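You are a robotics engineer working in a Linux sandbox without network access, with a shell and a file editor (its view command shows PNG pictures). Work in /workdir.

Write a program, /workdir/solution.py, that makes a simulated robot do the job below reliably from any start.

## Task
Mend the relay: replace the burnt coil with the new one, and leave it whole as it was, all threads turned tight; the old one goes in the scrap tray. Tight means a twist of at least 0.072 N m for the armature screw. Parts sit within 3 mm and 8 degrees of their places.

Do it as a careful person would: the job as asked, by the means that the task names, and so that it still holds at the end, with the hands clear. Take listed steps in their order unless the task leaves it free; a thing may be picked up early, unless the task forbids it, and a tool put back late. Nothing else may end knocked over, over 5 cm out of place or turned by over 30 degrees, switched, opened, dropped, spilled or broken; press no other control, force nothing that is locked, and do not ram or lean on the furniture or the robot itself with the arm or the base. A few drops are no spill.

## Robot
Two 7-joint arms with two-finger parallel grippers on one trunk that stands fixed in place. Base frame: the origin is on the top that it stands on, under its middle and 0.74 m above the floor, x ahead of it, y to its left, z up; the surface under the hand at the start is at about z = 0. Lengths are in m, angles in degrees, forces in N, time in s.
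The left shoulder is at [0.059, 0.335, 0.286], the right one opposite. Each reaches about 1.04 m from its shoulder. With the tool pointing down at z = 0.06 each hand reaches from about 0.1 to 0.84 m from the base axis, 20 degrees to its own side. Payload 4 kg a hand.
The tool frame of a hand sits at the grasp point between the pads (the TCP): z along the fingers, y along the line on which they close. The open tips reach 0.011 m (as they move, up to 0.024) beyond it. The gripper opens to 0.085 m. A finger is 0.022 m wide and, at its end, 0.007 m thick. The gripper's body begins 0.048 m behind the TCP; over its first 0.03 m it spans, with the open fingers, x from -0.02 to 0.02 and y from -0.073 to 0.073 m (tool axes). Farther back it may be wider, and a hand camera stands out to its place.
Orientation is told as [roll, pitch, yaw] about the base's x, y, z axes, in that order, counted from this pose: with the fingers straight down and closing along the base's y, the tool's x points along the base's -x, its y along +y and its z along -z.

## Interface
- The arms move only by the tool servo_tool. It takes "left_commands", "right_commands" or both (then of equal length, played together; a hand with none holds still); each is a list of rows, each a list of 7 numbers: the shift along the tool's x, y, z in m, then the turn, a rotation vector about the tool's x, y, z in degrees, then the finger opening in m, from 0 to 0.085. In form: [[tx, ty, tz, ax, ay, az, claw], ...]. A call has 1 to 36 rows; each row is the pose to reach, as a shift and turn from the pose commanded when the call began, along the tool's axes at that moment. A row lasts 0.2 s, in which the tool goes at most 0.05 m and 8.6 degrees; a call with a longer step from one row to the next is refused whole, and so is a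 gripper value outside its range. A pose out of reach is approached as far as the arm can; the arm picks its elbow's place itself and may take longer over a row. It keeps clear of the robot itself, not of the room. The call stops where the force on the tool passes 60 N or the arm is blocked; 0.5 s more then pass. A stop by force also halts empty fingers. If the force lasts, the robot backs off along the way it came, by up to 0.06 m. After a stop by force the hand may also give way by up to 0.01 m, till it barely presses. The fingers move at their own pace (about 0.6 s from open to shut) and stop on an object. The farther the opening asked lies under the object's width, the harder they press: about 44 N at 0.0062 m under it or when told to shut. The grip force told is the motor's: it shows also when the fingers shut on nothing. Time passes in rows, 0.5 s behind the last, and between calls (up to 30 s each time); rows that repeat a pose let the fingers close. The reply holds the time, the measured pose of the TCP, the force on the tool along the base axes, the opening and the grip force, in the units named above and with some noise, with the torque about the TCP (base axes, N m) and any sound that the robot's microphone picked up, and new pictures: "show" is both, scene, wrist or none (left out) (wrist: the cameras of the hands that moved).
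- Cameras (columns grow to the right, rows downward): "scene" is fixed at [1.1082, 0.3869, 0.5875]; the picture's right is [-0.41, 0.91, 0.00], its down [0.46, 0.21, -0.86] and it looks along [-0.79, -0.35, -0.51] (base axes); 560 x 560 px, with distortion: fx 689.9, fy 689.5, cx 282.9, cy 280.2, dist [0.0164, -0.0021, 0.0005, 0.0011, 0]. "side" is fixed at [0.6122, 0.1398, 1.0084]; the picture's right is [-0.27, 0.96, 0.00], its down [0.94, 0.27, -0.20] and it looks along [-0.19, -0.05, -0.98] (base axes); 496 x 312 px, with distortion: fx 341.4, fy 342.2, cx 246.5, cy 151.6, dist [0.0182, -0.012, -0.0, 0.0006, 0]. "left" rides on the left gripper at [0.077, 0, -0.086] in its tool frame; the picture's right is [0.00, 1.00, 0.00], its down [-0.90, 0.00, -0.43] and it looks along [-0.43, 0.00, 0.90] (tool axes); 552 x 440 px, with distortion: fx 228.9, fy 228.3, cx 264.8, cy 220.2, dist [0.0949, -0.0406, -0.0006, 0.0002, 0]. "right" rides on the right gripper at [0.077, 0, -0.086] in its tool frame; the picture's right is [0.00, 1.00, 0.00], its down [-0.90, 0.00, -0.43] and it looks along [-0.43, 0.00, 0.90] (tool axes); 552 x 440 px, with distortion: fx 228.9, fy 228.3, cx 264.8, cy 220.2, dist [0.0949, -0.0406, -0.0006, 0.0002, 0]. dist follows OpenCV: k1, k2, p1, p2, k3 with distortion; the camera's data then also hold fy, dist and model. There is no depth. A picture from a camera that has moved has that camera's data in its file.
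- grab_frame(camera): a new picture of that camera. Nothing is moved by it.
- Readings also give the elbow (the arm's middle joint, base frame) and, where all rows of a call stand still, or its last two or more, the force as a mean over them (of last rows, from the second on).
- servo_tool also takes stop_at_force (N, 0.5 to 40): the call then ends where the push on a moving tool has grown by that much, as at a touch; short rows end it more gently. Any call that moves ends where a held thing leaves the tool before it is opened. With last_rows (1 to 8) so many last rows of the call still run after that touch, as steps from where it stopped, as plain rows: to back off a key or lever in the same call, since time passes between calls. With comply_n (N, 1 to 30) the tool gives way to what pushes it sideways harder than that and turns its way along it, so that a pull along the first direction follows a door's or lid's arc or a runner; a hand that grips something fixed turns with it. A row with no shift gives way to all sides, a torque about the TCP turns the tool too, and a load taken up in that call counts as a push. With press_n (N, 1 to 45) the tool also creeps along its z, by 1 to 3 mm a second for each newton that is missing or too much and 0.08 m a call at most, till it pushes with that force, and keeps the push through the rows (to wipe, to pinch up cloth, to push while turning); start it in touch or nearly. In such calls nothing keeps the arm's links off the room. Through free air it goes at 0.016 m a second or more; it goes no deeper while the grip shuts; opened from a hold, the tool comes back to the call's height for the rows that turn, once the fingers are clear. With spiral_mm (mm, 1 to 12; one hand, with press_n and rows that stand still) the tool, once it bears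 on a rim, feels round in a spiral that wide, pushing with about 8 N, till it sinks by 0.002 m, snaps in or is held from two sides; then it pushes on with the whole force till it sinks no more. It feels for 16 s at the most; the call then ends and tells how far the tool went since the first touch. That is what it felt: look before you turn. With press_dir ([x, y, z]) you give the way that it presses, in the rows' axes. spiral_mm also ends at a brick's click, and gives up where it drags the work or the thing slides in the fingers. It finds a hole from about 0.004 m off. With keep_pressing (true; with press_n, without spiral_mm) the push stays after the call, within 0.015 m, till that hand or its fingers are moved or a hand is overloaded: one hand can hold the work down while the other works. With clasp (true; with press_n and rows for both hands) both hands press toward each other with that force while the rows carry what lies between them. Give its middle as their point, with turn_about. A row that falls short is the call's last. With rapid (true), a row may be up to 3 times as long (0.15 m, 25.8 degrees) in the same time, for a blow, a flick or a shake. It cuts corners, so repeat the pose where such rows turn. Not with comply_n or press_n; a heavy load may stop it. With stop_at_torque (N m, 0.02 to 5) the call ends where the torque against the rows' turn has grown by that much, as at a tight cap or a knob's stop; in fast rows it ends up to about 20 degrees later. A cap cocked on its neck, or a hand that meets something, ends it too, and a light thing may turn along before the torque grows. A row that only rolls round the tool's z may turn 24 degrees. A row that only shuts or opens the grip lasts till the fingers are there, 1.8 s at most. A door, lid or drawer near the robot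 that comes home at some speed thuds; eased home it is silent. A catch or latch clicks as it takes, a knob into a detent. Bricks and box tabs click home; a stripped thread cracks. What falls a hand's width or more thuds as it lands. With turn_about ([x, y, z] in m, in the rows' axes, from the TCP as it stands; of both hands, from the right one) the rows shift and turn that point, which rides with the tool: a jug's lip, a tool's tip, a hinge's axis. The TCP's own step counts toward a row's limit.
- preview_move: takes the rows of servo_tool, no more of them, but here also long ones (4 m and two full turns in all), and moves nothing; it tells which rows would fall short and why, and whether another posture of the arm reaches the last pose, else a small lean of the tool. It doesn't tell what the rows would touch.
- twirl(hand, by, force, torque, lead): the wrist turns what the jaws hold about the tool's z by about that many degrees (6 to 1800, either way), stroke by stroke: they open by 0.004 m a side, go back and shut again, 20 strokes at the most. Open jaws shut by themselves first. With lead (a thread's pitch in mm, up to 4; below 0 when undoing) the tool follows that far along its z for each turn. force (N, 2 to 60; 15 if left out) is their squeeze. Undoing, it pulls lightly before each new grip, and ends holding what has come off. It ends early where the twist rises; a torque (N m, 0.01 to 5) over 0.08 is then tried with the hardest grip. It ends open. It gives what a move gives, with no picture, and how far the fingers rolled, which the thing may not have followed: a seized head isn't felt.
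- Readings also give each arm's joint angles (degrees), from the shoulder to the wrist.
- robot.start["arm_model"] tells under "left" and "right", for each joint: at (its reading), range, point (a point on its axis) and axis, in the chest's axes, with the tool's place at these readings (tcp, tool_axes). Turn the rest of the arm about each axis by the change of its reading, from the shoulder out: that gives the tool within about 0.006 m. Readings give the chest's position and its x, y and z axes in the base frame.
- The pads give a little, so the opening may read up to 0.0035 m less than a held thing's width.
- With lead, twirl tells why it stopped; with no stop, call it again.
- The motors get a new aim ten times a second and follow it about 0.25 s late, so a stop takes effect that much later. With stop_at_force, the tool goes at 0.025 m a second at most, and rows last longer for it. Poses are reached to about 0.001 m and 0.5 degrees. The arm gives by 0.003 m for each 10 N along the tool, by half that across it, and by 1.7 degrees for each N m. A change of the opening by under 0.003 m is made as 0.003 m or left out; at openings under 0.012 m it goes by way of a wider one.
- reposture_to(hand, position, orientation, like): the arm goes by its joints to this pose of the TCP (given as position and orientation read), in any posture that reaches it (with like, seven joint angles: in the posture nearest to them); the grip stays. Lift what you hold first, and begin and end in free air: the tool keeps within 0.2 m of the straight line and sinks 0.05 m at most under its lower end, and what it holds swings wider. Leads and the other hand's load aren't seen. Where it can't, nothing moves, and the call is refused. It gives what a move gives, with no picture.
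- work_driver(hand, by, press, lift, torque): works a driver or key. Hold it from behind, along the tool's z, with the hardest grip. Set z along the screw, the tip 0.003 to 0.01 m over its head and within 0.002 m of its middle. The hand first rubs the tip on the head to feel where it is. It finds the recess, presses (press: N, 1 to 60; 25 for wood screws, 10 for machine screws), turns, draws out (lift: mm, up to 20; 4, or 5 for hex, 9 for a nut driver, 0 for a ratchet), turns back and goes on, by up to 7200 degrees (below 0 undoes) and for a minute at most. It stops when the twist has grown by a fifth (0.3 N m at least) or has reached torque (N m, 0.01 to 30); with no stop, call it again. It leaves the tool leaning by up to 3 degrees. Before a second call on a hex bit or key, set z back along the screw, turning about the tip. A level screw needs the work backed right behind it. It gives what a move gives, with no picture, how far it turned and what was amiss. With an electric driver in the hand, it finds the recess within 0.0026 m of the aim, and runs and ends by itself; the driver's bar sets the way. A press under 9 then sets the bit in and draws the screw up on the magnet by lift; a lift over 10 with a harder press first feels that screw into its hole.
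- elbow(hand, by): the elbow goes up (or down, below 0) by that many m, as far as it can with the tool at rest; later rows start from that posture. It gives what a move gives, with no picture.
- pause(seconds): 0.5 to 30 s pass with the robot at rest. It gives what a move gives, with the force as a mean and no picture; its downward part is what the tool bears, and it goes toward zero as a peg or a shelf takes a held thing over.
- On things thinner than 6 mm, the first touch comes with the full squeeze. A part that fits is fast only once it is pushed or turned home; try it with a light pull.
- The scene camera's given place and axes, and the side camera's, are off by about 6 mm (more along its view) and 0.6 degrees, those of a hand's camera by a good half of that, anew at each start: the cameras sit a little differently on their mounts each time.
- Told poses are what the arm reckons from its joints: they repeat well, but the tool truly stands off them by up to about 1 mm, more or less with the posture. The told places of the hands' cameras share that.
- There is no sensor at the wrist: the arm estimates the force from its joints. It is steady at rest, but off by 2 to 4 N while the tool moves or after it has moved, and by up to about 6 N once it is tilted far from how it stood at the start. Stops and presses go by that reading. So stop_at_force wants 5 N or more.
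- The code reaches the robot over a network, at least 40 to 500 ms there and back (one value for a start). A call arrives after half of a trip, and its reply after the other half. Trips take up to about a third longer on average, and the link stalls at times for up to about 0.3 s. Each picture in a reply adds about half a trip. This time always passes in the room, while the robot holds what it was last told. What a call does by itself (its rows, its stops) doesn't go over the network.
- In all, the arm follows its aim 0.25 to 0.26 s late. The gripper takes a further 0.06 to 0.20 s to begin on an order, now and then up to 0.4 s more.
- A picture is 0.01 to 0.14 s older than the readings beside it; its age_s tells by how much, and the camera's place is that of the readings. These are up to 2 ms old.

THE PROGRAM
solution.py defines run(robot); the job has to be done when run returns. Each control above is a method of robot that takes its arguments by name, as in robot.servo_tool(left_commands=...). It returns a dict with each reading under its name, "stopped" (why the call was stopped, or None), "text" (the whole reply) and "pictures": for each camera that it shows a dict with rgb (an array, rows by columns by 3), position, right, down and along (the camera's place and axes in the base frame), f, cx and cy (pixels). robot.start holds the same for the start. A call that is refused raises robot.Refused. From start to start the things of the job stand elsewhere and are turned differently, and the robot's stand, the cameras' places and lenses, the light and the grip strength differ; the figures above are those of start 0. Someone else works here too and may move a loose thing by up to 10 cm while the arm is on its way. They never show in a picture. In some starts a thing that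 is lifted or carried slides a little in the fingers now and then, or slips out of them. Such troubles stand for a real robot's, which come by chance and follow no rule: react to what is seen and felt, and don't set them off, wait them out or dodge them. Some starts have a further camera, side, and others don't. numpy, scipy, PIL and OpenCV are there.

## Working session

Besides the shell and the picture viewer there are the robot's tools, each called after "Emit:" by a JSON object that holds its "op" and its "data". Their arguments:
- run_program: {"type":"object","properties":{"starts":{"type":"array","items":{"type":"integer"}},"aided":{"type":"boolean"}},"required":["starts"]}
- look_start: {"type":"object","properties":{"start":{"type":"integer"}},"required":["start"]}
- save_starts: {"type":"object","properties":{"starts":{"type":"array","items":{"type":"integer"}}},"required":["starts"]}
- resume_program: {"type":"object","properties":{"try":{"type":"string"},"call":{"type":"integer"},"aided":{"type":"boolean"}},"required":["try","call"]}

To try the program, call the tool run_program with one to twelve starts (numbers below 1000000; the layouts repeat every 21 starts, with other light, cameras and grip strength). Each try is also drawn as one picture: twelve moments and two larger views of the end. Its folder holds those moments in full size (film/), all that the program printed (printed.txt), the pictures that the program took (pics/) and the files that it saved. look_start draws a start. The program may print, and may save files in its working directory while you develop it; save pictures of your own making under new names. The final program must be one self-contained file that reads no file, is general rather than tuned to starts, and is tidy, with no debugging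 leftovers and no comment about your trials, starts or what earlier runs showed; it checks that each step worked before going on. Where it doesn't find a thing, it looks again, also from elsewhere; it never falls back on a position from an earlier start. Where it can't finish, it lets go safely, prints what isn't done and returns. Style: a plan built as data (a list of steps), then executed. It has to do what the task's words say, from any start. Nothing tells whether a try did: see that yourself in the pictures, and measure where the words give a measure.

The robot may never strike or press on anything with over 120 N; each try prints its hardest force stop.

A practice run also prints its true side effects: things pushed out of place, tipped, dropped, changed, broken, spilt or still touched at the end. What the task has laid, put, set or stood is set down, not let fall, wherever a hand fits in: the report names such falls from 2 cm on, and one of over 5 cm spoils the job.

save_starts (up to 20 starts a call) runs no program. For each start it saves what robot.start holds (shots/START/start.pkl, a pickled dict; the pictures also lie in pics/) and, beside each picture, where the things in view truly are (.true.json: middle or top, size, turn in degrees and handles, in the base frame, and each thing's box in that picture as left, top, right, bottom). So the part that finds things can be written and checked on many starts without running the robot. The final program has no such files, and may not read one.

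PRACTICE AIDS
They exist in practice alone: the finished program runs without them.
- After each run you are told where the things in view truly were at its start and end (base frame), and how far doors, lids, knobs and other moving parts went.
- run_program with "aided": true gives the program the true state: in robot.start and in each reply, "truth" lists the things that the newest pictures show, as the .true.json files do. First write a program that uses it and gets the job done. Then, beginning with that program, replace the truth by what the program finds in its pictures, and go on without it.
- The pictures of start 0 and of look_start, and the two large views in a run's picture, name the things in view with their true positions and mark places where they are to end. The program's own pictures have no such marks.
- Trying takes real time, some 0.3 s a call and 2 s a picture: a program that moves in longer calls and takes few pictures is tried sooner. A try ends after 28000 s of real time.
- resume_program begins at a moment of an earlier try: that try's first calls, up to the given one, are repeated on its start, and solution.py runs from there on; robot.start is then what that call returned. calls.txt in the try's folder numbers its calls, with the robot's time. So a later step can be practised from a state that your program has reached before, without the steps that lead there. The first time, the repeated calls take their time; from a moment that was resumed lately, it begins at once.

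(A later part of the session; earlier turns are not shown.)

```bash
cd /workdir && cat dev/m_job.py
```

```text
# ---------------------------------------------------------------- the job

SCREW_X = -0.025
HALF_PITCH = 0.00035
# Heights over the table of a driver's tip that sits in the screw.
TIGHT, HALFWAY, UNDONE = 0.081, 0.0833, 0.0854
# The top of the undone screw's head in the armature's frame: standing on its post, and hanging free.
STANDING_HEAD, HANGING_HEAD = vec(-0.033, 0, 0.0115), vec(-0.033, 0, 0.0058)
TIP = vec(0, 0, 0.168)
AIMS = 0.001 * np.array([(0, 0), (1, 0), (-1, 0), (0, 1), (0, -1), (0, 0), (2, 0), (-2, 0), (0, 2), (0, -2)])


class Job(Bench):
    """The steps of the repair. Each one can be begun again after a setback."""

    def __init__(self, robot):
        super().__init__(robot)
        self.level = TIGHT
        self.driver_place = self.tab_trust = self.head_picture = None
        self.driver_out = self.screw_found = self.snapped = False

    def survey(self):
        left = self.left
        self.make_room(left)
        self.overviews = []
        for station in STATIONS:
            left.go(station)
            self.overviews.append(left.look())
        self.spot_out(self.relay, self.overviews)
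        views = self.overviews + self.measure(left)[::4]
        for part in (self.cover, self.armature, self.burnt):
            part.pose, part.state = self.seat(part), 'fitted'
        for part in (self.tray, self.driver, self.coil):
            self.spot_out(part, views)

    def spot_out(self, part, views):
        part.lose()
        if not self.accept(part, *best_of(self.search(part, view, AHEAD, 0.6) for view in views)):
            self.find(part)

    def measure_relay(self):
        self.measure(self.left)
        self.measure(self.right)

    # ------------------------------------------------------------ the parts

    def lift(self, part):
        """Take a part in the left hand and draw it off what it stands on."""
        left = self.left
        self.find(part)
        screwed_on = part is self.armature and part.state == 'fitted'
        self.pick(left, part)
        if screwed_on or part is self.armature and self.head_picture is None:
            under = self.seat(part) if screwed_on else part.pose
            self.head_picture = plan_view(left.view, apply(under, STANDING_HEAD), 0.0045)
        if not screwed_on:
            left.slide(0.012, 0.002)
            return
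        gripped = left.pose
        stopped = left.slide(0.012, 0.001, stop_at_force=8)['stopped']
        if not stopped:
            self.review_hold(left)
        if stopped or apply(inv(self.relay.pose) @ left.pose @ left.held, (-0.033, 0, 0))[2] < 0.08:
            left.advance(gripped)
            self.release(left, 'fitted', self.seat(part))
            raise Unscrew('the screw still holds the armature')

    def set_aside(self, name):
        part = self.parts[name]
        for _ in range(4):
            if part.state == 'parked':
                return
            self.lift(part)
            self.set_down(self.left)
        raise Retry(f'the {name} does not stand')

    def ready_coil(self):
        """Stand the new coil on the table, and turn its frame so that its tabs are on the y sides."""
        left, coil = self.left, self.coil
        if coil.state == 'parked' and self.tab_trust is not None:
            return
        self.tab_trust = None
        self.set_aside(coil.name)
        contrast, first = {}, 225 + wrap(heading(coil.pose) - 225, 90)
        for yaw in (first, first + 90):
            goals = [left.aimed(apply(coil.pose, (0, 0, 0.015)), 0.17, facing(0, -pitch, yaw + back))
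                     for pitch in (40, 25) for back in (0, 180)]
            goal = goals[self.best(left, goals, WIDE, None)]
            goal[2, 3] += max(self.relief(None, 0.01).sunk(apply(goal, hand_points(WIDE))) + 0.01, 0)
            left.go(goal)
            view = left.look()
            if self.follow(coil, view) > 0.01 or coil.state != 'parked':
                raise Retry('the new coil has been moved')
            side = 90 * round(heading(inv(coil.pose) @ goal) / 90)
            contrast[side % 180] = tab_contrast(view, coil.pose @ turn(z=side)) + 0.03
        left.back_off(0.04)
        self.tab_trust = min(abs(math.log(contrast[90] / contrast[0])), 2)
        if contrast[0] > contrast[90]:
            coil.pose = coil.pose @ turn(z=90)

    def in_tray(self, part):
        point = apply(inv(self.tray.pose), part.centre)
        return (abs(point) < (0.055, 0.04, 0.04)).all()

    def scrap_coil(self):
        left, burnt, tray = self.left, self.burnt, self.tray
        self.find(tray)
        self.find(burnt)
        if self.in_tray(burnt):
            return
        if burnt.state != 'fitted':
            self.set_aside(burnt.name)
        self.lift(burnt)

        def place():
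            square = flat(*tray.pose[:3, 3], wrap(heading(tray.pose), 180)) @ shift(0.015, 0, 0.004)
            return self.facing_left_arm(square)

        via = [down((self.relay.pose[0, 3] - 0.09, self.relay.pose[1, 3], 0.1), 180)]
        for _ in range(3):
            self.carry(left, *via, shift(z=0.04) @ place() @ inv(left.held))
            via = []
            if self.follow(tray, left.look()) < 0.008:
                break
        if abs(self.bring(left, place())) > 0.009:
            tray.lose()
            raise Retry('the burnt coil did not reach the floor of the tray')
        self.follow(burnt, self.release(left, 'parked', place()))
        if not self.in_tray(burnt):
            raise Retry('the burnt coil is not in the tray')

    def facing_left_arm(self, place):
        """The place of a held part that is the same both ways round, the way that has the camera on the far side."""
        return place if (place @ inv(self.left.held))[0, 0] > 0 else place @ turn(z=180)

    def too_high(self, place):
        return (self.left.pose @ self.left.held - place)[2, 3]

    def confirm_seated(self, part, place):
        self.follow(part, self.release(self.left, 'fitted', place))
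        miss = inv(place) @ part.pose
        if part.state != 'fitted' or norm(miss[:2, 3]) > 0.0027 or abs(heading(miss)) > 6:
            part.state = 'loose'
            raise Retry(f'the {part.name} does not sit in its place')

    def fit_coil(self):
        left, coil = self.left, self.coil
        self.find(coil)
        if coil.state == 'fitted':
            return
        self.ready_coil()
        self.lift(coil)
        seat = self.facing_left_arm(self.seat(coil))
        if self.bring(left, seat) > 0.003:
            left.press(8, spiral_mm=4)
        left.press(12)
        if self.too_high(seat) > 0.0025:
            self.tab_trust -= 1.5
            if self.tab_trust < 0:
                self.tab_trust, left.held = 1, left.held @ turn(z=90)
            raise Retry('the new coil does not go into its socket')
        self.confirm_seated(coil, seat)

    def lead_screw_in(self, goal, hole):
        """Bring the screw, which hangs loose in the held armature, into the hole in its post."""
        left = self.left
        left.move(shift(z=0.02) @ goal, shift(z=0.009) @ goal, step=0.003, rest=1)
        for _ in range(8):
            view, near = left.look(), apply(self.armature.pose, HANGING_HEAD)
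            score, head = screw_head(view, near, self.head_picture)
            if score < 0.6 or norm(head - near) > 0.0045:
                head = near
            error = vec(*(hole - head)[:2], goal[2, 3] + 0.009 - left.pose[2, 3])
            if norm(error[:2]) < 0.0004 and abs(error[2]) < 0.001:
                break
            left.hop(0.8 * error)
        left.slide(-0.0045, 0.001)
        left.settle(at_height(goal, left.pose[2, 3]))

    def fit_armature(self):
        left, armature = self.left, self.armature
        self.find(armature)
        if armature.state == 'fitted':
            return
        self.set_aside(armature.name)
        self.lift(armature)
        if left.held[0, 0] > 0:
            raise Retry('the armature has to be taken from its other end')
        seat = self.seat(armature)
        goal, hole = self.hover(left, seat), apply(seat, STANDING_HEAD)
        self.lead_screw_in(goal, hole)
        high = left.touch_down(goal[2, 3])
        score, head = screw_head(left.look(), hole, self.head_picture)
        if high > 0.003 or score < 0.62 or norm(head - hole) > 0.002:
            left.slide(0.012, 0.001)
            raise Retry('the armature does not lie on its posts with the screw standing in its hole')
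        self.level, self.screw_found = UNDONE, False
        self.confirm_seated(armature, seat)

    def snap(self, forces):
        self.snapped = any('heard: snap' in self.left.press(force)['text'] for force in forces)

    def fit_cover(self):
        left, cover = self.left, self.cover
        if self.snapped:
            return
        self.find(cover)
        if cover.state != 'fitted':
            self.set_aside(cover.name)
        self.lift(cover)
        seat = self.facing_left_arm(self.seat(cover))
        if self.bring(left, seat) > 0.004:
            left.press(8, spiral_mm=5)
        if self.too_high(seat) > 0.008:
            raise Retry('the cover does not go over the relay')
        self.snap((15, 23, 30))
        if not self.snapped and self.too_high(seat) > 0.004:
            raise Retry('the cover does not go onto the base')
        self.release(left, 'fitted', seat)
        if not self.snapped:
            self.push_cover_home()

    def push_cover_home(self):
        """Press on the cover's top with the shut fingers."""
        left = self.left
        touch = self.seat(self.cover) @ down((0, 0, self.cover.high[2] + 0.023), 180)
        left.opening = 0
        left.move(shift(z=0.03) @ touch, rest=4)
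        left.advance(shift(z=-0.003) @ touch)
        self.snap((20, 35, 45))
        high = (left.pose - touch)[2, 3]
        left.slide(0.04, 0.01)
        if not self.snapped and high > 0.001:
            raise Retry('the cover does not snap on')

    # ------------------------------------------------------------ the driver

    @property
    def wielding(self):
        """Whether the left hand holds the driver from behind."""
        return self.left.part is self.driver and self.left.held[2, 2] > 0.75

    @property
    def meeting(self):
        """The right hand's pose while the hands pass the driver."""
        return frame((0.35, self.relay.pose[1, 3] + 0.15, 0.15), rot(0, 0, 8) @ rot(45, 0, 0) @ facing(0, 0, 90))

    def hand_over(self, giver, taker, goal, held):
        taker.move(goal @ shift(z=-0.06), rest=1)
        arrived = taker.advance(goal)
        if arrived:
            taker.settle(goal)
        giver.check_hold()
        if not (arrived and taker.close(HANDLE_WIDTH)):
            raise Retry(f'the {taker.side} hand did not get hold of the driver')
        taker.take(self.driver, held)
        giver.let_go()

    def fetch_driver(self):
        """The right hand picks the driver up across its handle and passes it to the left one."""
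        left, right, driver = self.left, self.right, self.driver
        self.find(driver)
        goals, opening, _ = self.grips(right, driver)
        propped = norm(lean_of(driver.pose @ inv(driver.rests[0]))) > 6 or driver.centre[2] > self.top + 0.022
        if self.driver_out and (propped or self.best(right, goals, opening, driver) > 0):
            self.return_driver()
        lying = driver.pose @ inv(driver.rests[0])
        driver.pose, driver.state = flat(*lying[:2, 3], self.top, heading(lying)) @ driver.rests[0], 'parked'
        self.pick(right, driver)
        if self.driver_place is None:
            self.driver_place = right.pose @ right.held
        self.driver_out = True
        right.slide(0.01, 0.002)
        right.rise(0.15)
        right.travel(self.meeting)
        right.settle(self.meeting)
        self.review_hold(right)
        take = right.pose @ right.held @ inv(driver_in_hand(TIP))
        left.opening = 0.05
        left.travel(take @ shift(z=-0.1))
        self.hand_over(right, left, take, driver_in_hand(TIP))
        right.back_off(0.12)

    def review_tip(self):
        """See with the left camera whether the driver has slid or turned in the fingers; gives its tip's place."""
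        self.review_hold(self.left)
        self.left.held = driver_in_hand(self.left.held[:3, 3])
        return self.left.held[:3, 3]

    def over_screw(self, height, roll=150, aim=(0, 0)):
        """The left hand's pose that has the driver's tip at this height above the table."""
        return self.relay.pose @ down((SCREW_X + aim[0], aim[1], height), roll) @ frame(-self.left.held[:3, 3])

    def gauge_tip(self, sense):
        """Hold the driver over the screw and measure with the right camera where its tip is in the left hand."""
        left, right = self.left, self.right
        watch = self.relay.pose @ flat(SCREW_X, 0, 0.15, 202) @ shift(0.07) @ turn(y=30) @ down((0, 0, 0), 180)
        if norm((right.pose - watch)[:3, 3]) > 0.02:
            right.opening = WIDE
            right.travel(watch @ shift(z=-0.11))
            right.move(watch)
        if norm((left.pose - self.over_screw(0.13))[:2, 3]) > 0.05:
            left.move(shift(z=0.05) @ left.pose)
            left.travel(self.over_screw(0.135))
        left.rise(self.over_screw(0.112)[2, 3])
        tip, sightings, score = self.review_tip(), [], 0
        if norm(tip[:2]) < 0.02:
            for roll in (150, 150 - 85 * sense, 150 + 85 * sense):
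                left.move(self.over_screw(0.112, roll), rest=2)
                sightings.append((right.look(), left.pose))
            score, tip = best_of(locate_tip(sightings, tip + (0, 0, dz)) for dz in (0, -0.012, 0.012))
        if score > 0.28:
            left.held = driver_in_hand(tip)
        if score < 0.28 or norm(tip[:2]) > 0.01:
            self.return_driver()
            raise Retry('the driver does not sit straight in the fingers')

    def return_driver(self):
        """Lay the driver back where it was taken from, out of whichever hand, or from where it has fallen."""
        left, right, driver = self.left, self.right, self.driver
        if not self.driver_out:
            return
        if self.wielding:
            lying = inv(DRIVER_GRIP) @ driver.rests[0]
            offer = self.meeting @ lying @ inv(driver_in_hand(TIP))
            left.rise(self.over_screw(0.13)[2, 3])
            left.travel(shift(z=0.05) @ offer)
            slid = TIP - self.review_tip()
            closer = min(slid[2], 0.008)
            left.move(offer @ shift(0.28 * slid[0], 0.28 * slid[1], closer), rest=1)
            right.opening = 0.07
            right.back_off(0.11)
            right.travel(self.meeting @ shift(z=-0.12))
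            self.hand_over(left, right, self.meeting, shift(x=closer - slid[2]) @ lying)
            left.move(left.pose @ shift(z=-0.1), step=0.03)
        elif right.part is None:
            self.find(driver)
            if not any(right.reaches(goal @ shift(z=-0.14)) for goal in self.grips(right, driver)[0]):
                self.lift(driver)
                self.set_down(left)
            self.pick(right, driver)
        self.make_room(right)
        if right.pose[2, 3] > 0.1:
            right.travel(at_height(self.driver_place @ inv(right.held), 0.15))
        self.bring(right, self.driver_place)
        self.follow(driver, self.release(right, 'parked', self.driver_place))
        if norm(driver.centre - apply(self.driver_place, driver.middle)) > 0.025:
            raise Retry('the driver does not lie in its place')
        self.driver_out = False

    def stroke(self, sense, aim, force):
        """Set the tip on the screw and turn it; gives the tip's height while it presses, and whether the screw is tight."""
        left, tip = self.left, self.left.held[:3, 3]
        goal = self.over_screw(self.level + 0.008, 150 + 90 * sense, aim)
        left.move(goal, step=0.01, rest=1)
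        left.settle(goal, tip)
        wrist = left.read('joint angles')[6]

        def twist(degrees, rows, torque):
            steps = [STILL] * 5 + [turn(z=sense * degrees * (i + 1) / rows) for i in range(rows)]
            stop = {'stop_at_torque': torque} if sense > 0 else {}
            return 'torque' in (left.send(steps, press_n=force, turn_about=tip.tolist(), **stop)['stopped'] or '')

        stopped = twist(90 if sense > 0 and self.level < TIGHT + 0.0008 else 179.9, 22, 0.3)
        level = apply(inv(self.relay.pose) @ left.pose, tip)[2]
        tight = stopped and twist(24, 12, 0.25)
        left.slide(0.008, 0.003)
        back = np.clip(left.arm.sense * (wrist - left.read('joint angles')[6]), -179.9, 179.9)
        left.send([turn(z=back * min(i + 1, 9) / 9) for i in range(10)])
        return level, tight

    def strokes(self, sense):
        """Work the screw. After each stroke with the tip in the recess, give its heights since it was last gauged."""
        levels, misses, aim, stalls = [], [], 0, 0
        self.gauge_tip(sense)
        for _ in range(70):
            level, tight = self.stroke(sense, AIMS[aim % len(AIMS)], min(6 + 3 * stalls, 12))
            change = level - self.level + sense * HALF_PITCH
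            if abs(change) < 0.001 if levels else change < 0.0016:
                self.level, misses = level, []
                levels.append(level)
                yield levels, tight
                idle = len(levels) > 6 and sense * (levels[-7] - level) < 0.0005
                if not idle or sense < 0 and level > HALFWAY:
                    continue
                stalls, aim = stalls + 1, aim + 1
                if sense > 0 and level > HALFWAY and stalls > 1:
                    raise Unscrew('the screw does not find its thread')
            elif not levels:
                misses.append(level)
                aim += 1
                if len(misses) < 5:
                    continue
                self.level, misses = min(misses), []
            self.gauge_tip(sense)
            levels = []
        raise Retry('the screw does not follow the driver')

    def undo_screw(self):
        if not self.wielding:
            self.find(self.armature)
            if self.armature.state != 'fitted':
                return
            self.fetch_driver()
        needed = (UNDONE - self.level) / HALF_PITCH + 2
        for count, (levels, _) in enumerate(self.strokes(-1), 1):
            if count >= needed and len(levels) > 3 and levels[-1] > HALFWAY and levels[-1] - levels[-4] < 0.0006:
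                return

    def tighten_screw(self):
        if not self.wielding:
            self.find(self.armature)
            if self.armature.state != 'fitted':
                self.return_driver()
                self.fit_armature()
            self.fetch_driver()
        was_tight = False
        for levels, tight in self.strokes(1):
            self.screw_found |= levels[-1] > HALFWAY
            if not self.screw_found:
                self.level = UNDONE
                raise Retry('the driver does not meet the screw')
            if tight and was_tight:
                if levels[-1] > HALFWAY:
                    raise Unscrew('the screw binds before it is down')
                return
            was_tight = tight

    # ------------------------------------------------------------ setbacks and the end

    def recover(self):
        """Draw the empty hands back, and put down what the hands hold but for a driver that is at work."""
        for hand in (self.right, self.left):
            if hand.part is None and hand.pose[2, 3] < 0.22:
                if hand.opening == 0:
                    hand.let_go()
                hand.back_off(0.12)
        if self.driver.state == 'lost' and self.armature.state == 'fitted' and self.level > HALFWAY:
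            self.armature.lose()
        if self.right.part:
            self.return_driver()
        if self.left.part and not self.wielding:
            self.set_down(self.left)

    def clear_hands(self):
        self.make_room(self.left)
        self.make_room(self.right)

    def give_up(self):
        def lay_down(hand):
            if hand.part:
                hand.advance(at_height(hand.pose, self.top + 0.025))
                hand.let_go()
            hand.rise(SAFE_HEIGHT)

        for action in (self.recover, self.return_driver, lambda: lay_down(self.left), lambda: lay_down(self.right)):
            try:
                action()
            except (Retry, Stuck, self.link.robot.Refused):
                continue


PLAN = [
    ('look the table over', Job.survey),
    ('take the cover off', Job.set_aside, 'cover'),
    ('measure the open relay', Job.measure_relay),
    ('undo the armature screw', Job.undo_screw),
    ('put the screwdriver back', Job.return_driver),
    ('stand the new coil ready', Job.ready_coil),
    ('take the armature off', Job.set_aside, 'armature'),
    ('put the burnt coil in the scrap tray', Job.scrap_coil),
    ('fit the new coil', Job.fit_coil),
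    ('put the armature on', Job.fit_armature),
    ('tighten the armature screw', Job.tighten_screw),
    ('put the screwdriver back again', Job.return_driver),
    ('snap the cover on', Job.fit_cover),
    ('take the hands clear', Job.clear_hands),
]
MOST_SETBACKS = 20


def run(robot):
    job, setbacks = Job(robot), [0] * len(PLAN)
    index, troubled = 0, False
    while index < len(PLAN):
        text, action, *arguments = PLAN[index]
        try:
            if troubled:
                job.recover()
            action(job, *arguments)
            index, troubled = index + 1, False
        except (Retry, Stuck, robot.Refused) as trouble:
            print(f'{text}: {trouble}')
            setbacks[index] += 1
            if isinstance(trouble, Stuck) or setbacks[index] > MOST_SETBACKS:
                job.give_up()
                print('Not done:', '; '.join(step[0] for step in PLAN[index:]))
                return
            if isinstance(trouble, Unscrew):
                index = [step[1] for step in PLAN].index(Job.undo_screw)
            troubled = True
    print('The relay is mended.')
```

```bash
cd /workdir && cat dev/d_log.py dev/d_resume.py dev/lab2.py mkx st lg; cat /tmp/h1.py; cat sub.py
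```

```text
# ---- development only: logging against the truth
import pickle, traceback
np.set_printoptions(precision=2,suppress=True,linewidth=220)
class D: calls=0; t=0; truth={}; fresh=set(); n=0; tag=''; f=open('log.txt','w'); job=None; rest={}; last=''; leaning=False
TN={'cover':'relay cover','armature':'relay armature','burnt coil':'burnt coil','new coil':'coil','driver':'cross screwdriver','tray':'scrap tray'}
def log(*a): print(f'[{D.calls} t{D.t:.0f}]',*a,file=D.f,flush=True)
def note(rep):
    t=rep.get('truth') or []
    if isinstance(t,dict): t=t['things']
    for x in t:
        if 'centre' not in x: continue
        n=x['name']; D.truth[n]=x; c=vec(*x['centre'])
        h=next((h for h in((D.job.left,D.job.right) if D.job else()) if h.part and TN[h.part.name]==n),None)
        if h:
            o=apply(inv(h.pose),c); old=D.rest.get((n,h.side)); D.rest.pop(n,None)
            if old is None or np.abs(o-old).max()>.0026:
                log('INHAND' if old is None else 'SLIDE',n,h.side,o*1e3,'belief',apply(h.held,h.part.middle)*1e3,'yaw',x['yaw'],'tilt',x['tilt'],'z',c[2]); D.rest[n,h.side]=o
        else:
            D.rest.pop((n,'left'),None); D.rest.pop((n,'right'),None); old=D.rest.get(n)
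            if n=='armature screw':
                if (x['tilt']>3)!=D.leaning: log('SCREW',x['centre'],'tilt',x['tilt']); D.leaning=x['tilt']>3
            elif old is None or np.abs(c-old).max()>.004:
                log('AT' if old is None else 'MOVED',n,x['centre'],'yaw',x['yaw'],'tilt',x['tilt'])
                D.rest[n]=c
def err(part,pose):
    t=D.truth.get(TN.get(part.name))
    if t is None or pose is None: return ''
    lying=pose@inv(part.rests[0])
    return f"err {(apply(pose,part.middle)-t['centre'])*1e3} yaw {wrap(heading(lying)-t['yaw'],min(part.period,180)):.1f} tilt {math.degrees(math.acos(np.clip(lying[2,2],-1,1))):.0f}/{t['tilt']}"
def patch(cls,name):
    def deco(f):
        old=getattr(cls,name); setattr(cls,name,lambda s,*a,**k:f(old,s,*a,**k))
    return deco
D.states=open('states.pkl','wb')
def snapshot(j):
    return dict(parts={k:(p.state,p.pose) for k,p in j.parts.items()},job={k:v for k,v in vars(j).items() if isinstance(v,(int,float,np.ndarray,type(None),np.floating))},
        hands={h.side:dict({k:v for k,v in vars(h).items() if k not in('link','arm','view')},part=h.part and h.part.name) for h in(j.left,j.right)},index=D.index)
D.index=0
@patch(Link,'call')
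def _(old,s,name,**k):
    if D.job: pickle.dump((D.calls,snapshot(D.job)),D.states); D.states.flush()
    try: rep=old(s,name,**k)
    except s.robot.Refused as e:
        log('REFUSED',name,str(e)[:200]); raise
    D.calls+=1; D.t=rep['time_s']; note(rep)
    odd=[l for l in rep['text'].split('\n') if l.strip() and not l.startswith(('left_','right_','chest','time_s','stopped in','picture','truth')) and not any(w in l for w in('joints allow','hardest press','stops so far'))]
    if odd and name!='reposture_to' or any('heard' in l for l in odd): log('TEXT',[l[:160] for l in odd])
    if 'stop_at_torque' in k and rep['stopped']: log('STOPPED torque',rep['stopped'][:20],rep['left_wrist_torque'],rep['left_joint angles'][6])
    elif rep['stopped'] and not('stop_at_force' in k and 'as much as was asked' in rep['stopped']): log('STOPPED',rep['stopped'][:170])
    return rep
@patch(View,'__init__')
def _(old,s,pic,hand):
    old(s,pic,hand); D.n+=1; pic=dict(pic); pic['rgb']=cv2.imencode('.png',pic['rgb'])[1]
    name=[f.name for f in traceback.extract_stack() if f.name not in('_','<lambda>','look','__init__','<genexpr>')][-1]; s.name=D.last=f'{D.n:03d}_{name}'
    state={p.name:(p.state,p.pose) for p in D.job.parts.values()}
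    pickle.dump(dict(pic=pic,side=hand.side,last={k:v for k,v in hand.link.readings.items() if k not in('pictures','text','truth')},truth=dict(D.truth),mount=hand.mount,offset=hand.offset,state=state,held=hand.held,part=hand.part and hand.part.name),open(f'S_{s.name}.pkl','wb'))
@patch(Job,'__init__')
def _(old,s,robot): old(s,robot); D.job=s; note(robot.start); pickle.dump({k:robot.start[k] for k in('arm_model','chest position')},open('model.pkl','wb'))
@patch(Bench,'match')
def _(old,s,part,view,pose):
    r=old(s,part,view,pose); log(' match',part.name,part.state,view.name,f'{r[0]:.2f} d',(apply(r[1],part.middle)-apply(pose,part.middle))*1e3,err(part,r[1])); return r
@patch(Bench,'search')
def _(old,s,part,view,*a):
    r=old(s,part,view,*a); log(' search',part.name,view.name,f'{r[0]:.2f}',None if r[1] is None else apply(r[1],part.middle)*1e3,err(part,r[1])); return r
@patch(Bench,'measure')
def _(old,s,h):
    r=old(s,h); log(' measure',h.side,s.relay.pose[:3,3]*1e3,f'{heading(s.relay.pose):.2f}','offset',h.offset*1e3); return r
@patch(Bench,'spot')
def _(old,s,h,o,t):
    r=old(s,h,o,t); log(' spot',h.part.name,r[:3,3]*1e3,round(heading(r))); return r
@patch(Bench,'review_hold')
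def _(old,s,h):
    b=h.held; old(s,h)
    if h.part is s.driver: log(' hold',D.last,f'{h.view.likeness(h.part,h.pose@h.held)[0]:.2f}',err(h.part,h.pose@h.held))
    if h.held is not b: log(' REVIEW',h.part.name,D.last,(apply(h.held,h.part.middle)-apply(b,h.part.middle))*1e3,rotvec(h.held@inv(b)),err(h.part,h.pose@h.held))
@patch(Hand,'touch_down')
def _(old,s,g):
    r=old(s,g); log(' lower',s.part.name,f'{r*1e3:.1f}',s.pose[:2,3]*1e3,'q',np.round(s.read('joint angles')),err(s.part,s.pose@s.held)); return r
def _head(view,near,model,old=screw_head):
    r=old(view,near,model); t=D.truth.get('armature screw'); hole=apply(D.job.seat(D.job.armature),STANDING_HEAD)
    log(' head',view.name,f'{r[0]:.2f} off',(r[1]-near)[:2]*1e3,'to hole',(r[1]-hole)*1e3,*(('true',(t['centre']-hole)[:2]*1e3,t['foot_top_z'],t['tilt']) if t else())); return r
screw_head=_head
@patch(Hand,'press')
def _(old,s,f,**k):
    r=old(s,f,**k); log(' press',f,k,s.pose[:3,3]*1e3,s.read('wrist_force')); return r
@patch(Hand,'close')
def _(old,s,w):
    r=old(s,w); log(' close',s.side,r,s.width,s.read('wrist_force'),s.read('orientation'),'q',np.round(s.read('joint angles'))); return r
@patch(Job,'stroke')
def _(old,s,sense,aim,force):
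    S='armature screw'; a=D.truth.get(S,{}).get('yaw',0); r=old(s,sense,aim,force); t=D.truth.get(S)
    log(' stroke',sense,aim*1e3,force,f'level {r[0]*1e3:.1f}',r[1],*(('d',(-sense*(t['yaw']-a))%360,'top',t['foot_top_z'][1]) if t else())); return r
def _tip(sightings,tip,old=locate_tip):
    r=old(sightings,tip); t=D.truth.get(TN['driver'])
    log(' tip',f'{r[0]:.2f}',(r[1]-TIP)*1e3,'true',t and round((apply(inv(sightings[-1][1]),t['centre'])[2]+.1023-.168)*1e3,1)); return r
locate_tip=_tip
def _tabs(view,side,old=tab_contrast):
    r=old(view,side); t=D.truth.get('coil'); log(' tabs',view.name,f'{r:.3f}','true side',t and abs(round(wrap(heading(side)-t['yaw'],180)))); return r
tab_contrast=_tabs
def _cal(*a,old=calibrate):
    r=old(*a); log(' calibrate',f'{r[0]:.2f}'); return r
calibrate=_cal
def _step(text,f):
    def g(job,*a):
        log('==',text)
        try: return f(job,*a)
        except Exception as e:
            log('TROUBLE',type(e).__name__,e,[f'{x.name}:{x.lineno}' for x in traceback.extract_tb(e.__traceback__) if x.name not in('_','<lambda>','g')]); raise
    return g
_w={}
for _s in PLAN:
    if _s[1] not in _w: _w[_s[1]]=_step(_s[1].__name__,_s[1])
PLAN=[(s[0],_w[s[1]],*s[2:]) for s in PLAN]
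Job.undo_screw=_w[Job.undo_screw]; Job.recover=_step('recover',Job.recover)
def run(robot,old=run):
    old(robot); log('END',{n:(t['centre'],t['yaw'],t['tilt']) for n,t in D.truth.items()}); print('calls',D.calls,'time',D.t)
import base64,zlib
def restore(robot):
    model,st,ov=pickle.loads(zlib.decompress(base64.b64decode(BLOB)))
    pic=dict(position=[0,0,0],right=[1,0,0],down=[0,1,0],along=[0,0,1])
    class R:
        start=dict(robot.start,**model,pictures=dict(left=pic,right=pic)); Refused=robot.Refused
        def __getattr__(s,k): return getattr(robot,k)
    j=REAL_JOB(R()); vars(j).update(st['job'])
    for k,(a,b) in st['parts'].items(): j.parts[k].state,j.parts[k].pose=a,b
    for k,h in st['hands'].items(): vars(getattr(j,k)).update(h,part=h['part'] and j.parts[h['part']])
    now=j.link.readings
    for p,last in ov:
        j.link.readings=last; j.overviews.append(View(dict(p,rgb=cv2.imdecode(p['rgb'],1)),j.left))
    j.link.readings=now
    return j
REAL_JOB,real_run=Job,run
def carry_on(job,index):
    """the rest of the plan with this job"""
    global Job,PLAN
    class J(REAL_JOB):
        def __new__(c,robot): return job
    Job=J; PLAN=PLAN[index:]; real_run(job.link.robot)
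def run(robot):
    job=restore(robot); go(job); print('calls',D.calls,'time',D.t)
import os; os.environ['MODS']='geom hand shape view parts find bench job'
from lab import *
TN={'cover':COV,'armature':ARM,'burnt coil':OLD,'new coil':NEW,'driver':DRV,'tray':'scrap tray'}
class Off(Job):
    def __init__(s):
        s.parts=make_parts(); s.relay,s.cover,s.armature,s.burnt,s.coil,s.driver,s.tray=s.parts.values(); s.overviews=[]
def load(run,n):
    """view number n of a run, with a bench in the state of that moment"""
    f=glob.glob(f"/workdir/runs/{run.replace('/','_start')}/S_{n:03d}_*.pkl")[0]; d=raw(f); h=FH(d['side']); L=d['last']
    h.mount=d['mount']; h.pose=frame(L[h.side+'_position']-d['offset'],facing(*L[h.side+'_orientation'])); h.width=L[h.side+'_gripper_width']
    v=View(d['pic'],h); v.truth=d['truth']; v.name=d['name']; v.extra=d; v.last=L; b=Off()
    for k,(st,P) in d['state'].items(): b.parts[k].state,b.parts[k].pose=st,P
    return v,b
def err(part,pose,v):
    t=v.truth.get(TN.get(part.name))
    if t is None or pose is None: return ''
    lying=pose@inv(part.rests[0])
    return f"err {((apply(pose,part.middle)-t['centre'])*1e3).round(1)} yaw {wrap(heading(lying)-t['yaw'],min(part.period,180)):.1f} tilt {math.degrees(math.acos(np.clip(lying[2,2],-1,1))):.0f}/{t['tilt']}"
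#!/usr/bin/env python
# mkx RUN/START CALL|vVIEW script.py : solution.py that resumes with the state of that moment; script defines go(job)
import sys,pickle,base64,glob,os,subprocess,zlib
r,at,script=sys.argv[1:4]; d='/workdir/runs/'+r.replace('/','_start'); src=os.environ.get('FROM',r); sd='/workdir/runs/'+src.replace('/','_start')
model=pickle.load(open(sd+'/model.pkl' if os.path.exists(sd+'/model.pkl') else f"/workdir/shots/{r.split('/')[1]}/start.pkl",'rb')); model={k:model[k] for k in('arm_model','chest position')}
if at[0]=='v':
    hands={}
    for f in sorted(glob.glob(d+'/S_*.pkl'))[:int(at[1:])]:
        v=pickle.load(open(f,'rb')); hands[v['side']]=dict(mount=v['mount'],offset=v['offset'],part=v['part'],held=v['held'])
    st=dict(parts=v['state'],hands=hands,job={})
else:
    f=open(d+'/states.pkl','rb')
    while True:
        n,st=pickle.load(f)
        if n>=int(at): break
ov=[pickle.load(open(f,'rb')) for f in sorted(glob.glob(sd+'/S_*_survey.pkl'))[:3]]
blob=base64.b64encode(zlib.compress(pickle.dumps((model,st,[(o['pic'],o['last']) for o in ov])))).decode()
subprocess.run(['./mk','d_log.py'])
open('/workdir/solution.py','a').write(f"\nBLOB='{blob}'\n"+open('/workdir/dev/d_resume.py').read()+open('/workdir/dev/'+script).read())
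#!/usr/bin/env python
# st RUN/START: the strokes in short
import sys,re
for a in sys.argv[1:]:
    print('#',a); out=[]
    for l in open('/workdir/runs/'+a.replace('/','_start')+'/log.txt'):
        c=l.split()[0][1:]
        m=re.search(r'stroke (-?1) \[(.*?)\] (\d+) level (\S+) (\w+)(?: d (\S+) top (\S+))?',l)
        if m:
            aim=','.join(str(int(float(x))) for x in m[2].split()); out.append(f"{m[4]}{'' if aim=='0,0' else '@'+aim}{'' if m[3]=='6' else 'F'+m[3]}"+(f"/{float(m[6]):.0f}" if m[6] else '')+('T' if m[5]=='True' else ''))
        elif ' tip ' in l:
            t='G'+re.sub(r'\s+',' ',l.split('tip')[1].strip()).replace('[ ','[').replace(' ]',']')
            if out and out[-1].startswith('G'): 
                if t[2:6]>out[-1][2:6]: out[-1]=t
            else: out.append(t)
        elif 'STOPPED' in l and 'torque' in l: out.append('!')
        elif re.search('== (undo|tighten|recover)|TROUBLE',l): out.append('\n['+c+'] '+l.split(']',1)[1].strip()[:70])
    print(' '.join(out))
#!/bin/bash
# lg RUN/START [from-call] [to-call]: log without the routine lines
f=runs/${1/\//_start}/log.txt
awk -v a=${2:-0} -v b=${3:-99999} '{c=substr($1,2)+0; if(c>=a&&c<=b) print}' $f | grep -v "search .*\(survey\|measure\)" | sed 's/  */ /g; s/\[ /[/g; s/ \]/]/g' | cut -c1-${W:-210}
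from lab2 import *
import sys
for r in sys.argv[1:]:
    out=[]
    for f in sorted(glob.glob(f"/workdir/runs/{r.replace('/','_start')}/S_*_gauge_tip.pkl"))[2::3]:
        n=int(os.path.basename(f)[2:5]); v,b=load(r,n); t=v.truth['armature screw']
        near=apply(b.relay.pose,(SCREW_X,0,.086)); sc,p=head_from_side(v,near)
        out.append(f"{n}:{sc:.2f} h{(p[2]-b.top)*1e3:.1f}/{t['foot_top_z'][1]*1e3:.0f} u{(p-near)@upright_axes(v,near)[0]*1e3:.1f}"+(f" T{t['tilt']}" if t['tilt']>2 else ''))
    print(r,' | '.join(out))
def sub(f,a,b):
    f='/workdir/dev/'+f; s=open(f).read(); assert s.count(a)==1,(f,a,s.count(a)); open(f,'w').write(s.replace(a,b))
def between(f,a,b,new):
    f='/workdir/dev/'+f; s=open(f).read(); i=s.index(a); j=s.index(b,i+1) if b else len(s); open(f,'w').write(s[:i]+new+s[j:])
```

```bash
cd /workdir && ./st 032/42 032/61 032/54 032/60 | cut -c1-900; grep -h "SLIDE" runs/03[12]_start*/log.txt | sed 's/  */ /g; s/\[ /[/g; s/ \]/]/g' | grep screwdriver | cut -c1-150 | head -50
```

```text
# 032/42

[46] == undo_screw 
[58] TROUBLE Slipped the driver slipped from the right hand ['undo_screw:16 
[58] == recover 
[60] == undo_screw G0.54 [0.28 -0.39 1.18] true 3.7 83.1/156 83.5@1,0/179 83.9@-1,0/181 84.2@0,1/180 84.7@0,-1/180 G0.52 [-2.29 -0.2 -0.61] true 0.7 83.9/179 84.2/179 84.8/181 85.2/180 85.5/181 85.7/179 86.3/180 81.4/184 G0.47 [-2.47 -0.19 -7.52] true -8.6 84.7/180 84.4/181 84.4/179 84.5/180 84.5/180 84.4/181 82.7/180 G0.54 [-3.1 -0.27 -11.46] true -10.4 86.8/179 78.7@2,0/38 78.8@2,0/286 78.7@2,0/333 79.0@2,0/283 79.0@2,0/318 78.8@2,0/349 78.9@2,0/333 G0.53 [4.92 -0. -13.24] true -12.4 89.3@-2,0F9/139 86.5@0,2F9/108 80.7@0,-2F9/2 80.4@0,-2F9/359 80.4@0,-2F9/0 80.5@0,-2F9/1 80.5@0,-2F9/0 86.8@0,-2F9/10 G0.56 [5.67 -2.35 -13.09] true -11.0 86.7@0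,-2F9/87 86.6F9/164 59.2@1,0F9/1 27.1@1,0F9/0 G0.16 [6.74 -1.71 11.07] true -9.3 
[401] TROUBLE Slipped the driver slipped from the left hand ['undo_screw:168 
[401] == recover 
[404] == undo_screw 
[427] TROUBLE Slipped the driver slipped from the right hand ['undo_screw:16 
[427] == recover 
[429] == undo_screw G0.56 [1.43 -1.52 3.43] true 5.1 
[477] TROUBLE Retry the left hand fell short of its goal ['undo_screw:1688', 
[477] == recover 
[478] == undo_screw G0.38 [6.14 1.74 -8.26] true -6.6 
[490] TROUBLE Retry the left hand fell short of its goal ['undo_screw:1688', 
[490] == recover 
[491] == undo_screw G0.55 [-2.82 0.48 -8.37] true -7.1 
[504] TROUBLE Retry the left hand was stopped: stopped in row 4 (left hand): 
[504] == recover 
[505] == undo_screw G0.60 [-4.7 0.94 -8.24] true -7.2 
[517] TROUBLE Retry the left hand was stopped: stopped in row 4 (left hand): 
[517] == recover 
[518] == undo_screw G0.59 [-6.95 0.34 -8.43] true -7.0 
[530] TROUBLE Retry the left hand was stopped: stopped in row 4 (left hand): 
[530] == recover 
[531] == undo_screw G0.58 [-8.44 1.68 -8.36] true -7.3 
[543] TROUBLE Retry the left hand was stopped: stopped in row 4 (left hand): 
[543] == recover 
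[544] == undo_screw G0.57 [-10.81 1.84 -8.71] true -7.0 
[579] TROUBLE Retry the driver does not sit straight in the fingers ['undo_s 
[579] == recover 
[580] == undo_screw 
[602] TROUBLE Retry the left hand did not get hold of the driver ['undo_scre 
[602] == recover 
[614] == undo_screw 
[636] TROUBLE Retry the left hand did not get hold of the driver ['undo_scre 
[636] == recover 
[646] == undo_screw 
[668] TROUBLE Retry the left hand did not get hold of the driver ['undo_scre 
[668] == recover 
[681] == undo_screw G0.59 [1.27 -0.94 1.74] true 2.6 
[719] TROUBLE Retry the left hand fell short of its goal ['undo_screw:1688', 
[719] == recover 
[720] == undo_screw G0.55 [0.06 0.71 -7.99] true -6.9 
[733] TROUBLE Retry the left hand was stopped: stopped in row 3 (left hand): 
[733] == recover 
[734] == undo_screw G0.60 [0.84 0.9 -8.68] true -6.5 
[746] TROUBLE Retry the left hand was stopped: stopped in row 4 (left hand): 
[746] == recover 
[747] == undo_screw G0.57 [-0.11 2.24 -9.06] true -7.6 
[759] TROUBLE Retry the left hand was stopped: stopped in row 4 (left hand): 
[759] == recover 
[760] == undo_screw G0.59 [-1.87 1.33 -8.62] true -6.7 
[773] TROUBLE Retry the left hand was stopped: stopped in row 4 (left hand): 
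[773] == recover 
[774] == undo_screw G0.59 [-3.74 2.29 -8.69] true -7.5 
[787] TROUBLE Retry the left hand was stopped: stopped in row 4 (left hand): 
[787] == recover 
[788] == undo_screw G0.61 [-5.87 2.56 -8.9] true -7.4 
[800] TROUBLE Retry the left hand was stopped: stopped in row 4 (left hand): 
[800] == recover 
[801] == undo_screw G0.58 [-8.4 4.25 -9.73] true -8.5 
[813] TROUBLE Retry the left hand was stopped: stopped in row 4 (left hand): 
[813] == recover
# 032/61

[43] == undo_screw 
[57] TROUBLE Slipped the driver slipped from the right hand ['undo_screw:16 
[57] == recover 
[59] == undo_screw G0.53 [-0.63 -0.39 -0.36] true 1.6 82.8/156 83.0/98 83.6/172 83.9/180 84.1/180 81.6/96 G0.44 [-2.65 -1.38 -1.91] true -1.2 83.2/90 80.9/174 G0.46 [-2.2 0.35 -10.07] true -8.1 85.5/179 85.7@1,0/181 86.3@-1,0/180 86.8@0,1/180 87.0@0,-1/180 G0.51 [-2.45 0.01 -10.15] true -8.7 87.6/184 87.4@2,0/175 88.6@2,0/137 87.3@2,0/136 G0.51 [-2.92 0.53 -10.81] true -10.3 87.1@2,0/28 89.2@2,0/30 G0.51 [0.18 -0.17 -13.45] true -12.5 86.7@2,0/124 86.5@2,0/93 86.7@2,0/82 89.7@2,0/16 G0.52 [0.84 -1.36 -13.19] true -12.2 86.1@2,0/163 87.4@2,0/136 87.2@2,0/92 86.1@2,0/136 G0.52 [0.18 -1.06 -13.89] true -12.5 87.9@2,0/131 87.9@2,0/350 87.6@2,0/5 84.4@2,0/47 G0.59 [-3.34 -3.28 -12.68] true -12.2 86.0@2,0/121 86.6@2,0/8 80.7@2,0/113 G0.51 [-9.98 -6.37 -12.06] true -11.8 
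[404] TROUBLE Retry the driver does not sit straight in the fingers ['undo_s 
[404] == recover 
[405] == undo_screw G0.59 [0.48 -1.06 2.69] true 3.8 87.0/154 86.8/179 87.2/180 84.4/180 G0.50 [-0.87 0.06 -1.3] true -3.1 85.3/127 85.1/168 85.2/178 84.2/159 G0.47 [-2.58 0.09 -5.38] true -4.4 86.2/178 86.5/184 86.5/176 86.3/180 
[638] TROUBLE Slipped the new coil slipped from the left hand ['fit_coil:143 
[638] == recover 
[700] TROUBLE Retry the new coil does not go into its socket ['fit_coil:1443 
[700] == recover 
[702] TROUBLE Slipped the new coil slipped from the left hand ['recover:1725 
[702] == recover 
[718] TROUBLE Retry the new coil has shifted ['fit_coil:1433', 'ready_coil:1 
[718] == recover 
[730] TROUBLE Retry the new coil has shifted ['fit_coil:1433', 'ready_coil:1 
[730] == recover 
[742] TROUBLE Retry the new coil has shifted ['fit_coil:1433', 'ready_coil:1 
[742] == recover 
[754] TROUBLE Retry the new coil has shifted ['fit_coil:1433', 'ready_coil:1 
[754] == recover 
[779] TROUBLE Retry the new coil is not where it was ['fit_coil:1433', 'read 
[779] == recover 
[810] TROUBLE Retry the left hand fell short of its goal ['fit_coil:1433', ' 
[810] == recover 
[834] TROUBLE Retry the left hand fell short of its goal ['fit_coil:1433', ' 
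[834] == recover 
[898] == tighten_screw G0.53 [1.41 -1.43 0.79] true -0.2 84.4/90 83.9/178 83.5/180 83.1/94 82.9/177 82.3/179 80.0/93 G0.56 [0.49 -0.32 -4.14] true -2.9 84.5/177 83.9@1,0/179 83.6@-1,0/180 83.4@0,1/180 83.1@0,1/95 82.8@0,1/89 82.4@0,1/90 81.9@0,1/175 ! ! 79.9@0,1/61T G0.56 [0.1 -0.08 -6.4] true -5.2 ! ! 82.3@0,1/10T ! ! 82.2@0,1/6T 
[1092] TROUBLE Retry the cover has been moved ['fit_cover:1492', 'lift:1334', 
[1092] == recover
# 032/54

[46] == undo_screw G0.60 [-0.79 -1.1 0.29] true 4.5 83.9/156 84.4@1,0/180 84.8@-1,0/94 81.9@0,1/90 79.7@0,1/90 G0.46 [-3.61 -0.64 -6.33] true -5.9 75.3@0,1/3 75.6@0,1/86 75.8@0,1/91 75.9@0,1/90 76.2@0,1/90 76.3@0,1/90 76.7@0,1/90 77.0@0,1/90 77.0@0,1/89 77.3@0,1/91 77.6@0,1/90 77.9@0,1/177 78.0@0,1/92 78.2@0,1/90 78.8@0,1/180 78.8@0,1/90 78.9@0,1/103 78.9@0,1/168 78.8@0,1/179 79.9@0,1/18 80.1@0,1/154 80.9@0,1/128 81.5@0,1/155 81.5@0,1/169 76.8@0,1/131 G0.57 [1.42 0.42 -14.27] true -12.4 87.0@0,1/5 87.1@0,-1/181 87.1/180 88.5@2,0/348 88.4@-2,0/197 G0.65 [-0.1 0.04 -12.58] true -10.1 87.8@0,2/107 86.9@0,2/147 G0.68 [-0.17 0.3 -12.72] true -9.7 88.1@0,2/123 88.4@0,2/90 89.0@0,2/51 88.2@0,2/129 G0.68 [-0.57 0.68 -12.72] true -9.9 87.5@0,2/147 87.5@0,2/179 88.7@0,2/123 88.6@0,2/102 88.3@0,2/92 88.5@0,2/76 
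[513] TROUBLE Slipped the new coil slipped from the left hand ['fit_coil:143 
[513] == recover 
[549] TROUBLE Retry the new coil has been moved ['fit_coil:1433', 'ready_coi 
[549] == recover 
[617] TROUBLE Slipped the armature slipped from the left hand ['fit_armature 
[617] == recover 
[677] == tighten_screw G0.58 [-2.14 -0.14 1.37] true 3.4 86.6/170 86.4/91 86.0/179 85.5/177 85.0/180 80.5/92 G0.58 [-1.69 0.3 -3.5] true -2.3 84.7/134 83.4/137 83.3/89 82.7/177 82.5/180 82.1/180 81.5/180 81.3/90 81.2/90 ! ! 81.1/53T ! ! 81.0/7T
# 032/60

[46] == undo_screw G0.63 [1.83 0.27 1.84] true 3.2 82.0/156 82.4/180 82.9/180 83.3/180 83.6/180 83.7/96 84.2/174 84.3/180 84.9/180 85.4/180 85.7/180 86.1/180 86.4/183 86.6/181 86.5/179 
[329] == tighten_screw G0.60 [1.52 -0.26 1.33] true 2.1 85.8/177 85.5/180 85.0/96 84.6/174 84.4/179 84.0/95 83.8/91 83.7/174 83.2/180 82.9/96 82.6/90 82.1/174 81.9/180 81.6/94 81.2/86 80.9/90 ! ! 81.2/45T ! ! 81.1/6T
[123 t361] SLIDE cross screwdriver left [13.24 -107.51 170.88] belief [0.17 0.46 69.7] yaw -137.0 tilt 10 z 0.019
[172 t478] SLIDE cross screwdriver right [37.86 -59.72 110.79] belief [19.05 0. 13.8] yaw -35.0 tilt 54 z 0.016
[243 t638] SLIDE cross screwdriver left [9.47 -121.54 191.99] belief [0.57 -0.21 67.77] yaw -81.0 tilt 24 z 0.022
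[304 t781] SLIDE cross screwdriver left [87.29 97.7 163.95] belief [0. 0. 67.] yaw -143.0 tilt 6 z 0.016
[380 t962] SLIDE cross screwdriver right [29.56 -26.17 130.86] belief [17.89 0. 15.27] yaw -49.0 tilt 169 z 0.009
[454 t1130] SLIDE cross screwdriver left [0.37 -3.99 65.02] belief [0.87 -0.13 68.04] yaw -37.0 tilt 86 z 0.254
[469 t1165] SLIDE cross screwdriver left [0.28 -3.47 62.41] belief [0.87 -0.13 68.04] yaw -30.0 tilt 87 z 0.195
[475 t1184] SLIDE cross screwdriver left [-0.52 -4.25 58.89] belief [0.87 -0.13 68.04] yaw -83.0 tilt 128 z 0.128
[503 t1259] SLIDE cross screwdriver left [-0.9 -3.33 55.69] belief [-0.76 -0.17 58.59] yaw 13.0 tilt 87 z 0.194
[569 t1426] SLIDE cross screwdriver left [-0.1 -3.77 52.96] belief [-0.76 -0.17 58.59] yaw 159.0 tilt 87 z 0.191
[580 t1453] SLIDE cross screwdriver left [-74. -75.32 222.55] belief [-0.76 -0.17 58.59] yaw -77.0 tilt 152 z 0.008
[647 t1602] SLIDE cross screwdriver left [110.31 22.19 172.11] belief [0. 0. 67.] yaw -124.0 tilt 25 z 0.017
[734 t1819] SLIDE cross screwdriver left [0.89 4.38 62.82] belief [0.08 -0.37 67.72] yaw 179.0 tilt 86 z 0.198
[796 t1980] SLIDE cross screwdriver left [0.15 4.21 59.58] belief [-0.45 0.01 62.65] yaw 172.0 tilt 87 z 0.197
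[828 t2063] SLIDE cross screwdriver left [1.62 3.64 56.28] belief [-0.9 -0.04 57.86] yaw -171.0 tilt 87 z 0.195
[844 t2107] SLIDE cross screwdriver left [3.01 4.58 53.14] belief [-0.9 -0.04 57.86] yaw -76.0 tilt 77 z 0.135
[853 t2129] SLIDE cross screwdriver left [-16.8 -113.02 249.71] belief [1.31 0. 53.46] yaw -177.0 tilt 54 z 0.016
[93 t288] SLIDE cross screwdriver left [4.06 4.13 67.24] belief [0. 0. 67.] yaw -77.0 tilt 45 z 0.128
[106 t322] SLIDE cross screwdriver left [-1.3 4.23 63.33] belief [3.64 -0.18 67.5] yaw 172.0 tilt 86 z 0.192
[111 t333] SLIDE cross screwdriver left [3.84 2.44 63.05] belief [3.64 -0.18 67.5] yaw 39.0 tilt 88 z 0.182
[116 t346] SLIDE cross screwdriver left [0.5 3.76 59.7] belief [3.64 -0.18 67.5] yaw -78.0 tilt 45 z 0.133
[147 t431] SLIDE cross screwdriver left [-4.11 3.81 55.77] belief [1.55 -0.2 59.69] yaw 177.0 tilt 87 z 0.193
[152 t443] SLIDE cross screwdriver left [0.19 2.39 55.6] belief [1.55 -0.2 59.69] yaw 38.0 tilt 88 z 0.182
[163 t475] SLIDE cross screwdriver left [-3.69 3.54 54.8] belief [1.55 -0.2 59.69] yaw -77.0 tilt 78 z 0.137
[210 t596] SLIDE cross screwdriver left [49.94 -49.28 177.28] belief [-0.48 -0.86 54.67] yaw -102.0 tilt 141 z 0.01
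[274 t746] SLIDE cross screwdriver left [108.99 -39.97 147.9] belief [0. 0. 67.] yaw -82.0 tilt 41 z 0.016
[114 t358] SLIDE cross screwdriver left [0.62 3.19 64.69] belief [0.26 0.05 67.46] yaw -28.0 tilt 87 z 0.189
[146 t448] SLIDE cross screwdriver left [0.26 4.51 56.32] belief [0.34 -0.08 64.85] yaw -176.0 tilt 86 z 0.198
[151 t462] SLIDE cross screwdriver left [-0.75 3.94 53.29] belief [0.34 -0.08 64.85] yaw 176.0 tilt 87 z 0.193
[268 t766] SLIDE cross screwdriver right [14.6 -0.12 10.79] belief [14.37 -0. 14.56] yaw -82.0 tilt 45 z 0.132
[394 t1070] SLIDE cross screwdriver left [-4.29 3.71 65.94] belief [0. 0. 67.] yaw -78.0 tilt 78 z 0.13
[509 t1404] SLIDE cross screwdriver left [-3.8 3.6 63.3] belief [-3.29 0.14 64.39] yaw -67.0 tilt 87 z 0.192
[143 t422] SLIDE cross screwdriver left [-2.69 4.31 64.61] belief [-0.44 0.11 67.85] yaw 166.0 tilt 87 z 0.194
[166 t489] SLIDE cross screwdriver left [-3.24 4.08 62.01] belief [-1.23 -0.08 63.12] yaw 135.0 tilt 86 z 0.255
[187 t548] SLIDE cross screwdriver left [-1.29 4.66 57.18] belief [-1.23 -0.08 63.12] yaw -177.0 tilt 87 z 0.196
[239 t692] SLIDE cross screwdriver left [-0.38 3.93 53.81] belief [-1.11 -0.02 56.01] yaw -179.0 tilt 86 z 0.196
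[248 t720] SLIDE cross screwdriver left [-6.26 2.91 53.69] belief [-1.11 -0.02 56.01] yaw -78.0 tilt 78 z 0.14
[326 t914] SLIDE cross screwdriver right [16.22 0.67 11.27] belief [13.6 -0. 14.56] yaw -86.0 tilt 45 z 0.131
[490 t1269] SLIDE cross screwdriver left [16.83 3.12 64.22] belief [0.89 0.06 68.1] yaw -59.0 tilt 45 z 0.19
[651 t1745] SLIDE cross screwdriver left [18.19 6.07 64.83] belief [8.37 -0.94 63.07] yaw 30.0 tilt 85 z 0.172
[105 t349] SLIDE cross screwdriver left [-6.76 -126.85 200.3] belief [-0.15 -0.66 68.09] yaw -106.0 tilt 26 z 0.015
[167 t503] SLIDE cross screwdriver left [-93.77 -8.83 157.41] belief [0. 0. 67.] yaw -61.0 tilt 85 z 0.013
[233 t673] SLIDE cross screwdriver left [81.78 12.34 150.42] belief [0. 0. 67.] yaw -98.0 tilt 89 z 0.013
[329 t926] SLIDE cross screwdriver left [20.98 -117.64 206.39] belief [-0.03 -0.09 67.53] yaw -119.0 tilt 44 z 0.015
[399 t1117] SLIDE cross screwdriver left [55.76 -4.76 250.77] belief [0.33 -0.5 68.07] yaw 126.0 tilt 131 z 0.049
[568 t1582] SLIDE cross screwdriver left [-4.46 3.65 63.76] belief [-0.2 -0.07 67.23] yaw -79.0 tilt 78 z 0.132
[571 t1589] SLIDE cross screwdriver left [43.85 -45.61 171.97] belief [-0.2 -0.07 67.23] yaw -99.0 tilt 43 z 0.016
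[58 t208] SLIDE cross screwdriver right [53.19 -106.64 137.28] belief [19.82 0. 14.53] yaw -50.0 tilt 91 z 0.013
[131 t385] SLIDE cross screwdriver left [0.28 3.69 66.01] belief [0.11 -0.16 68.18] yaw 175.0 tilt 87 z 0.192
[178 t510] SLIDE cross screwdriver left [0.66 4.36 62.01] belief [-0.91 -0.08 66.4] yaw 171.0 tilt 86 z 0.196
```

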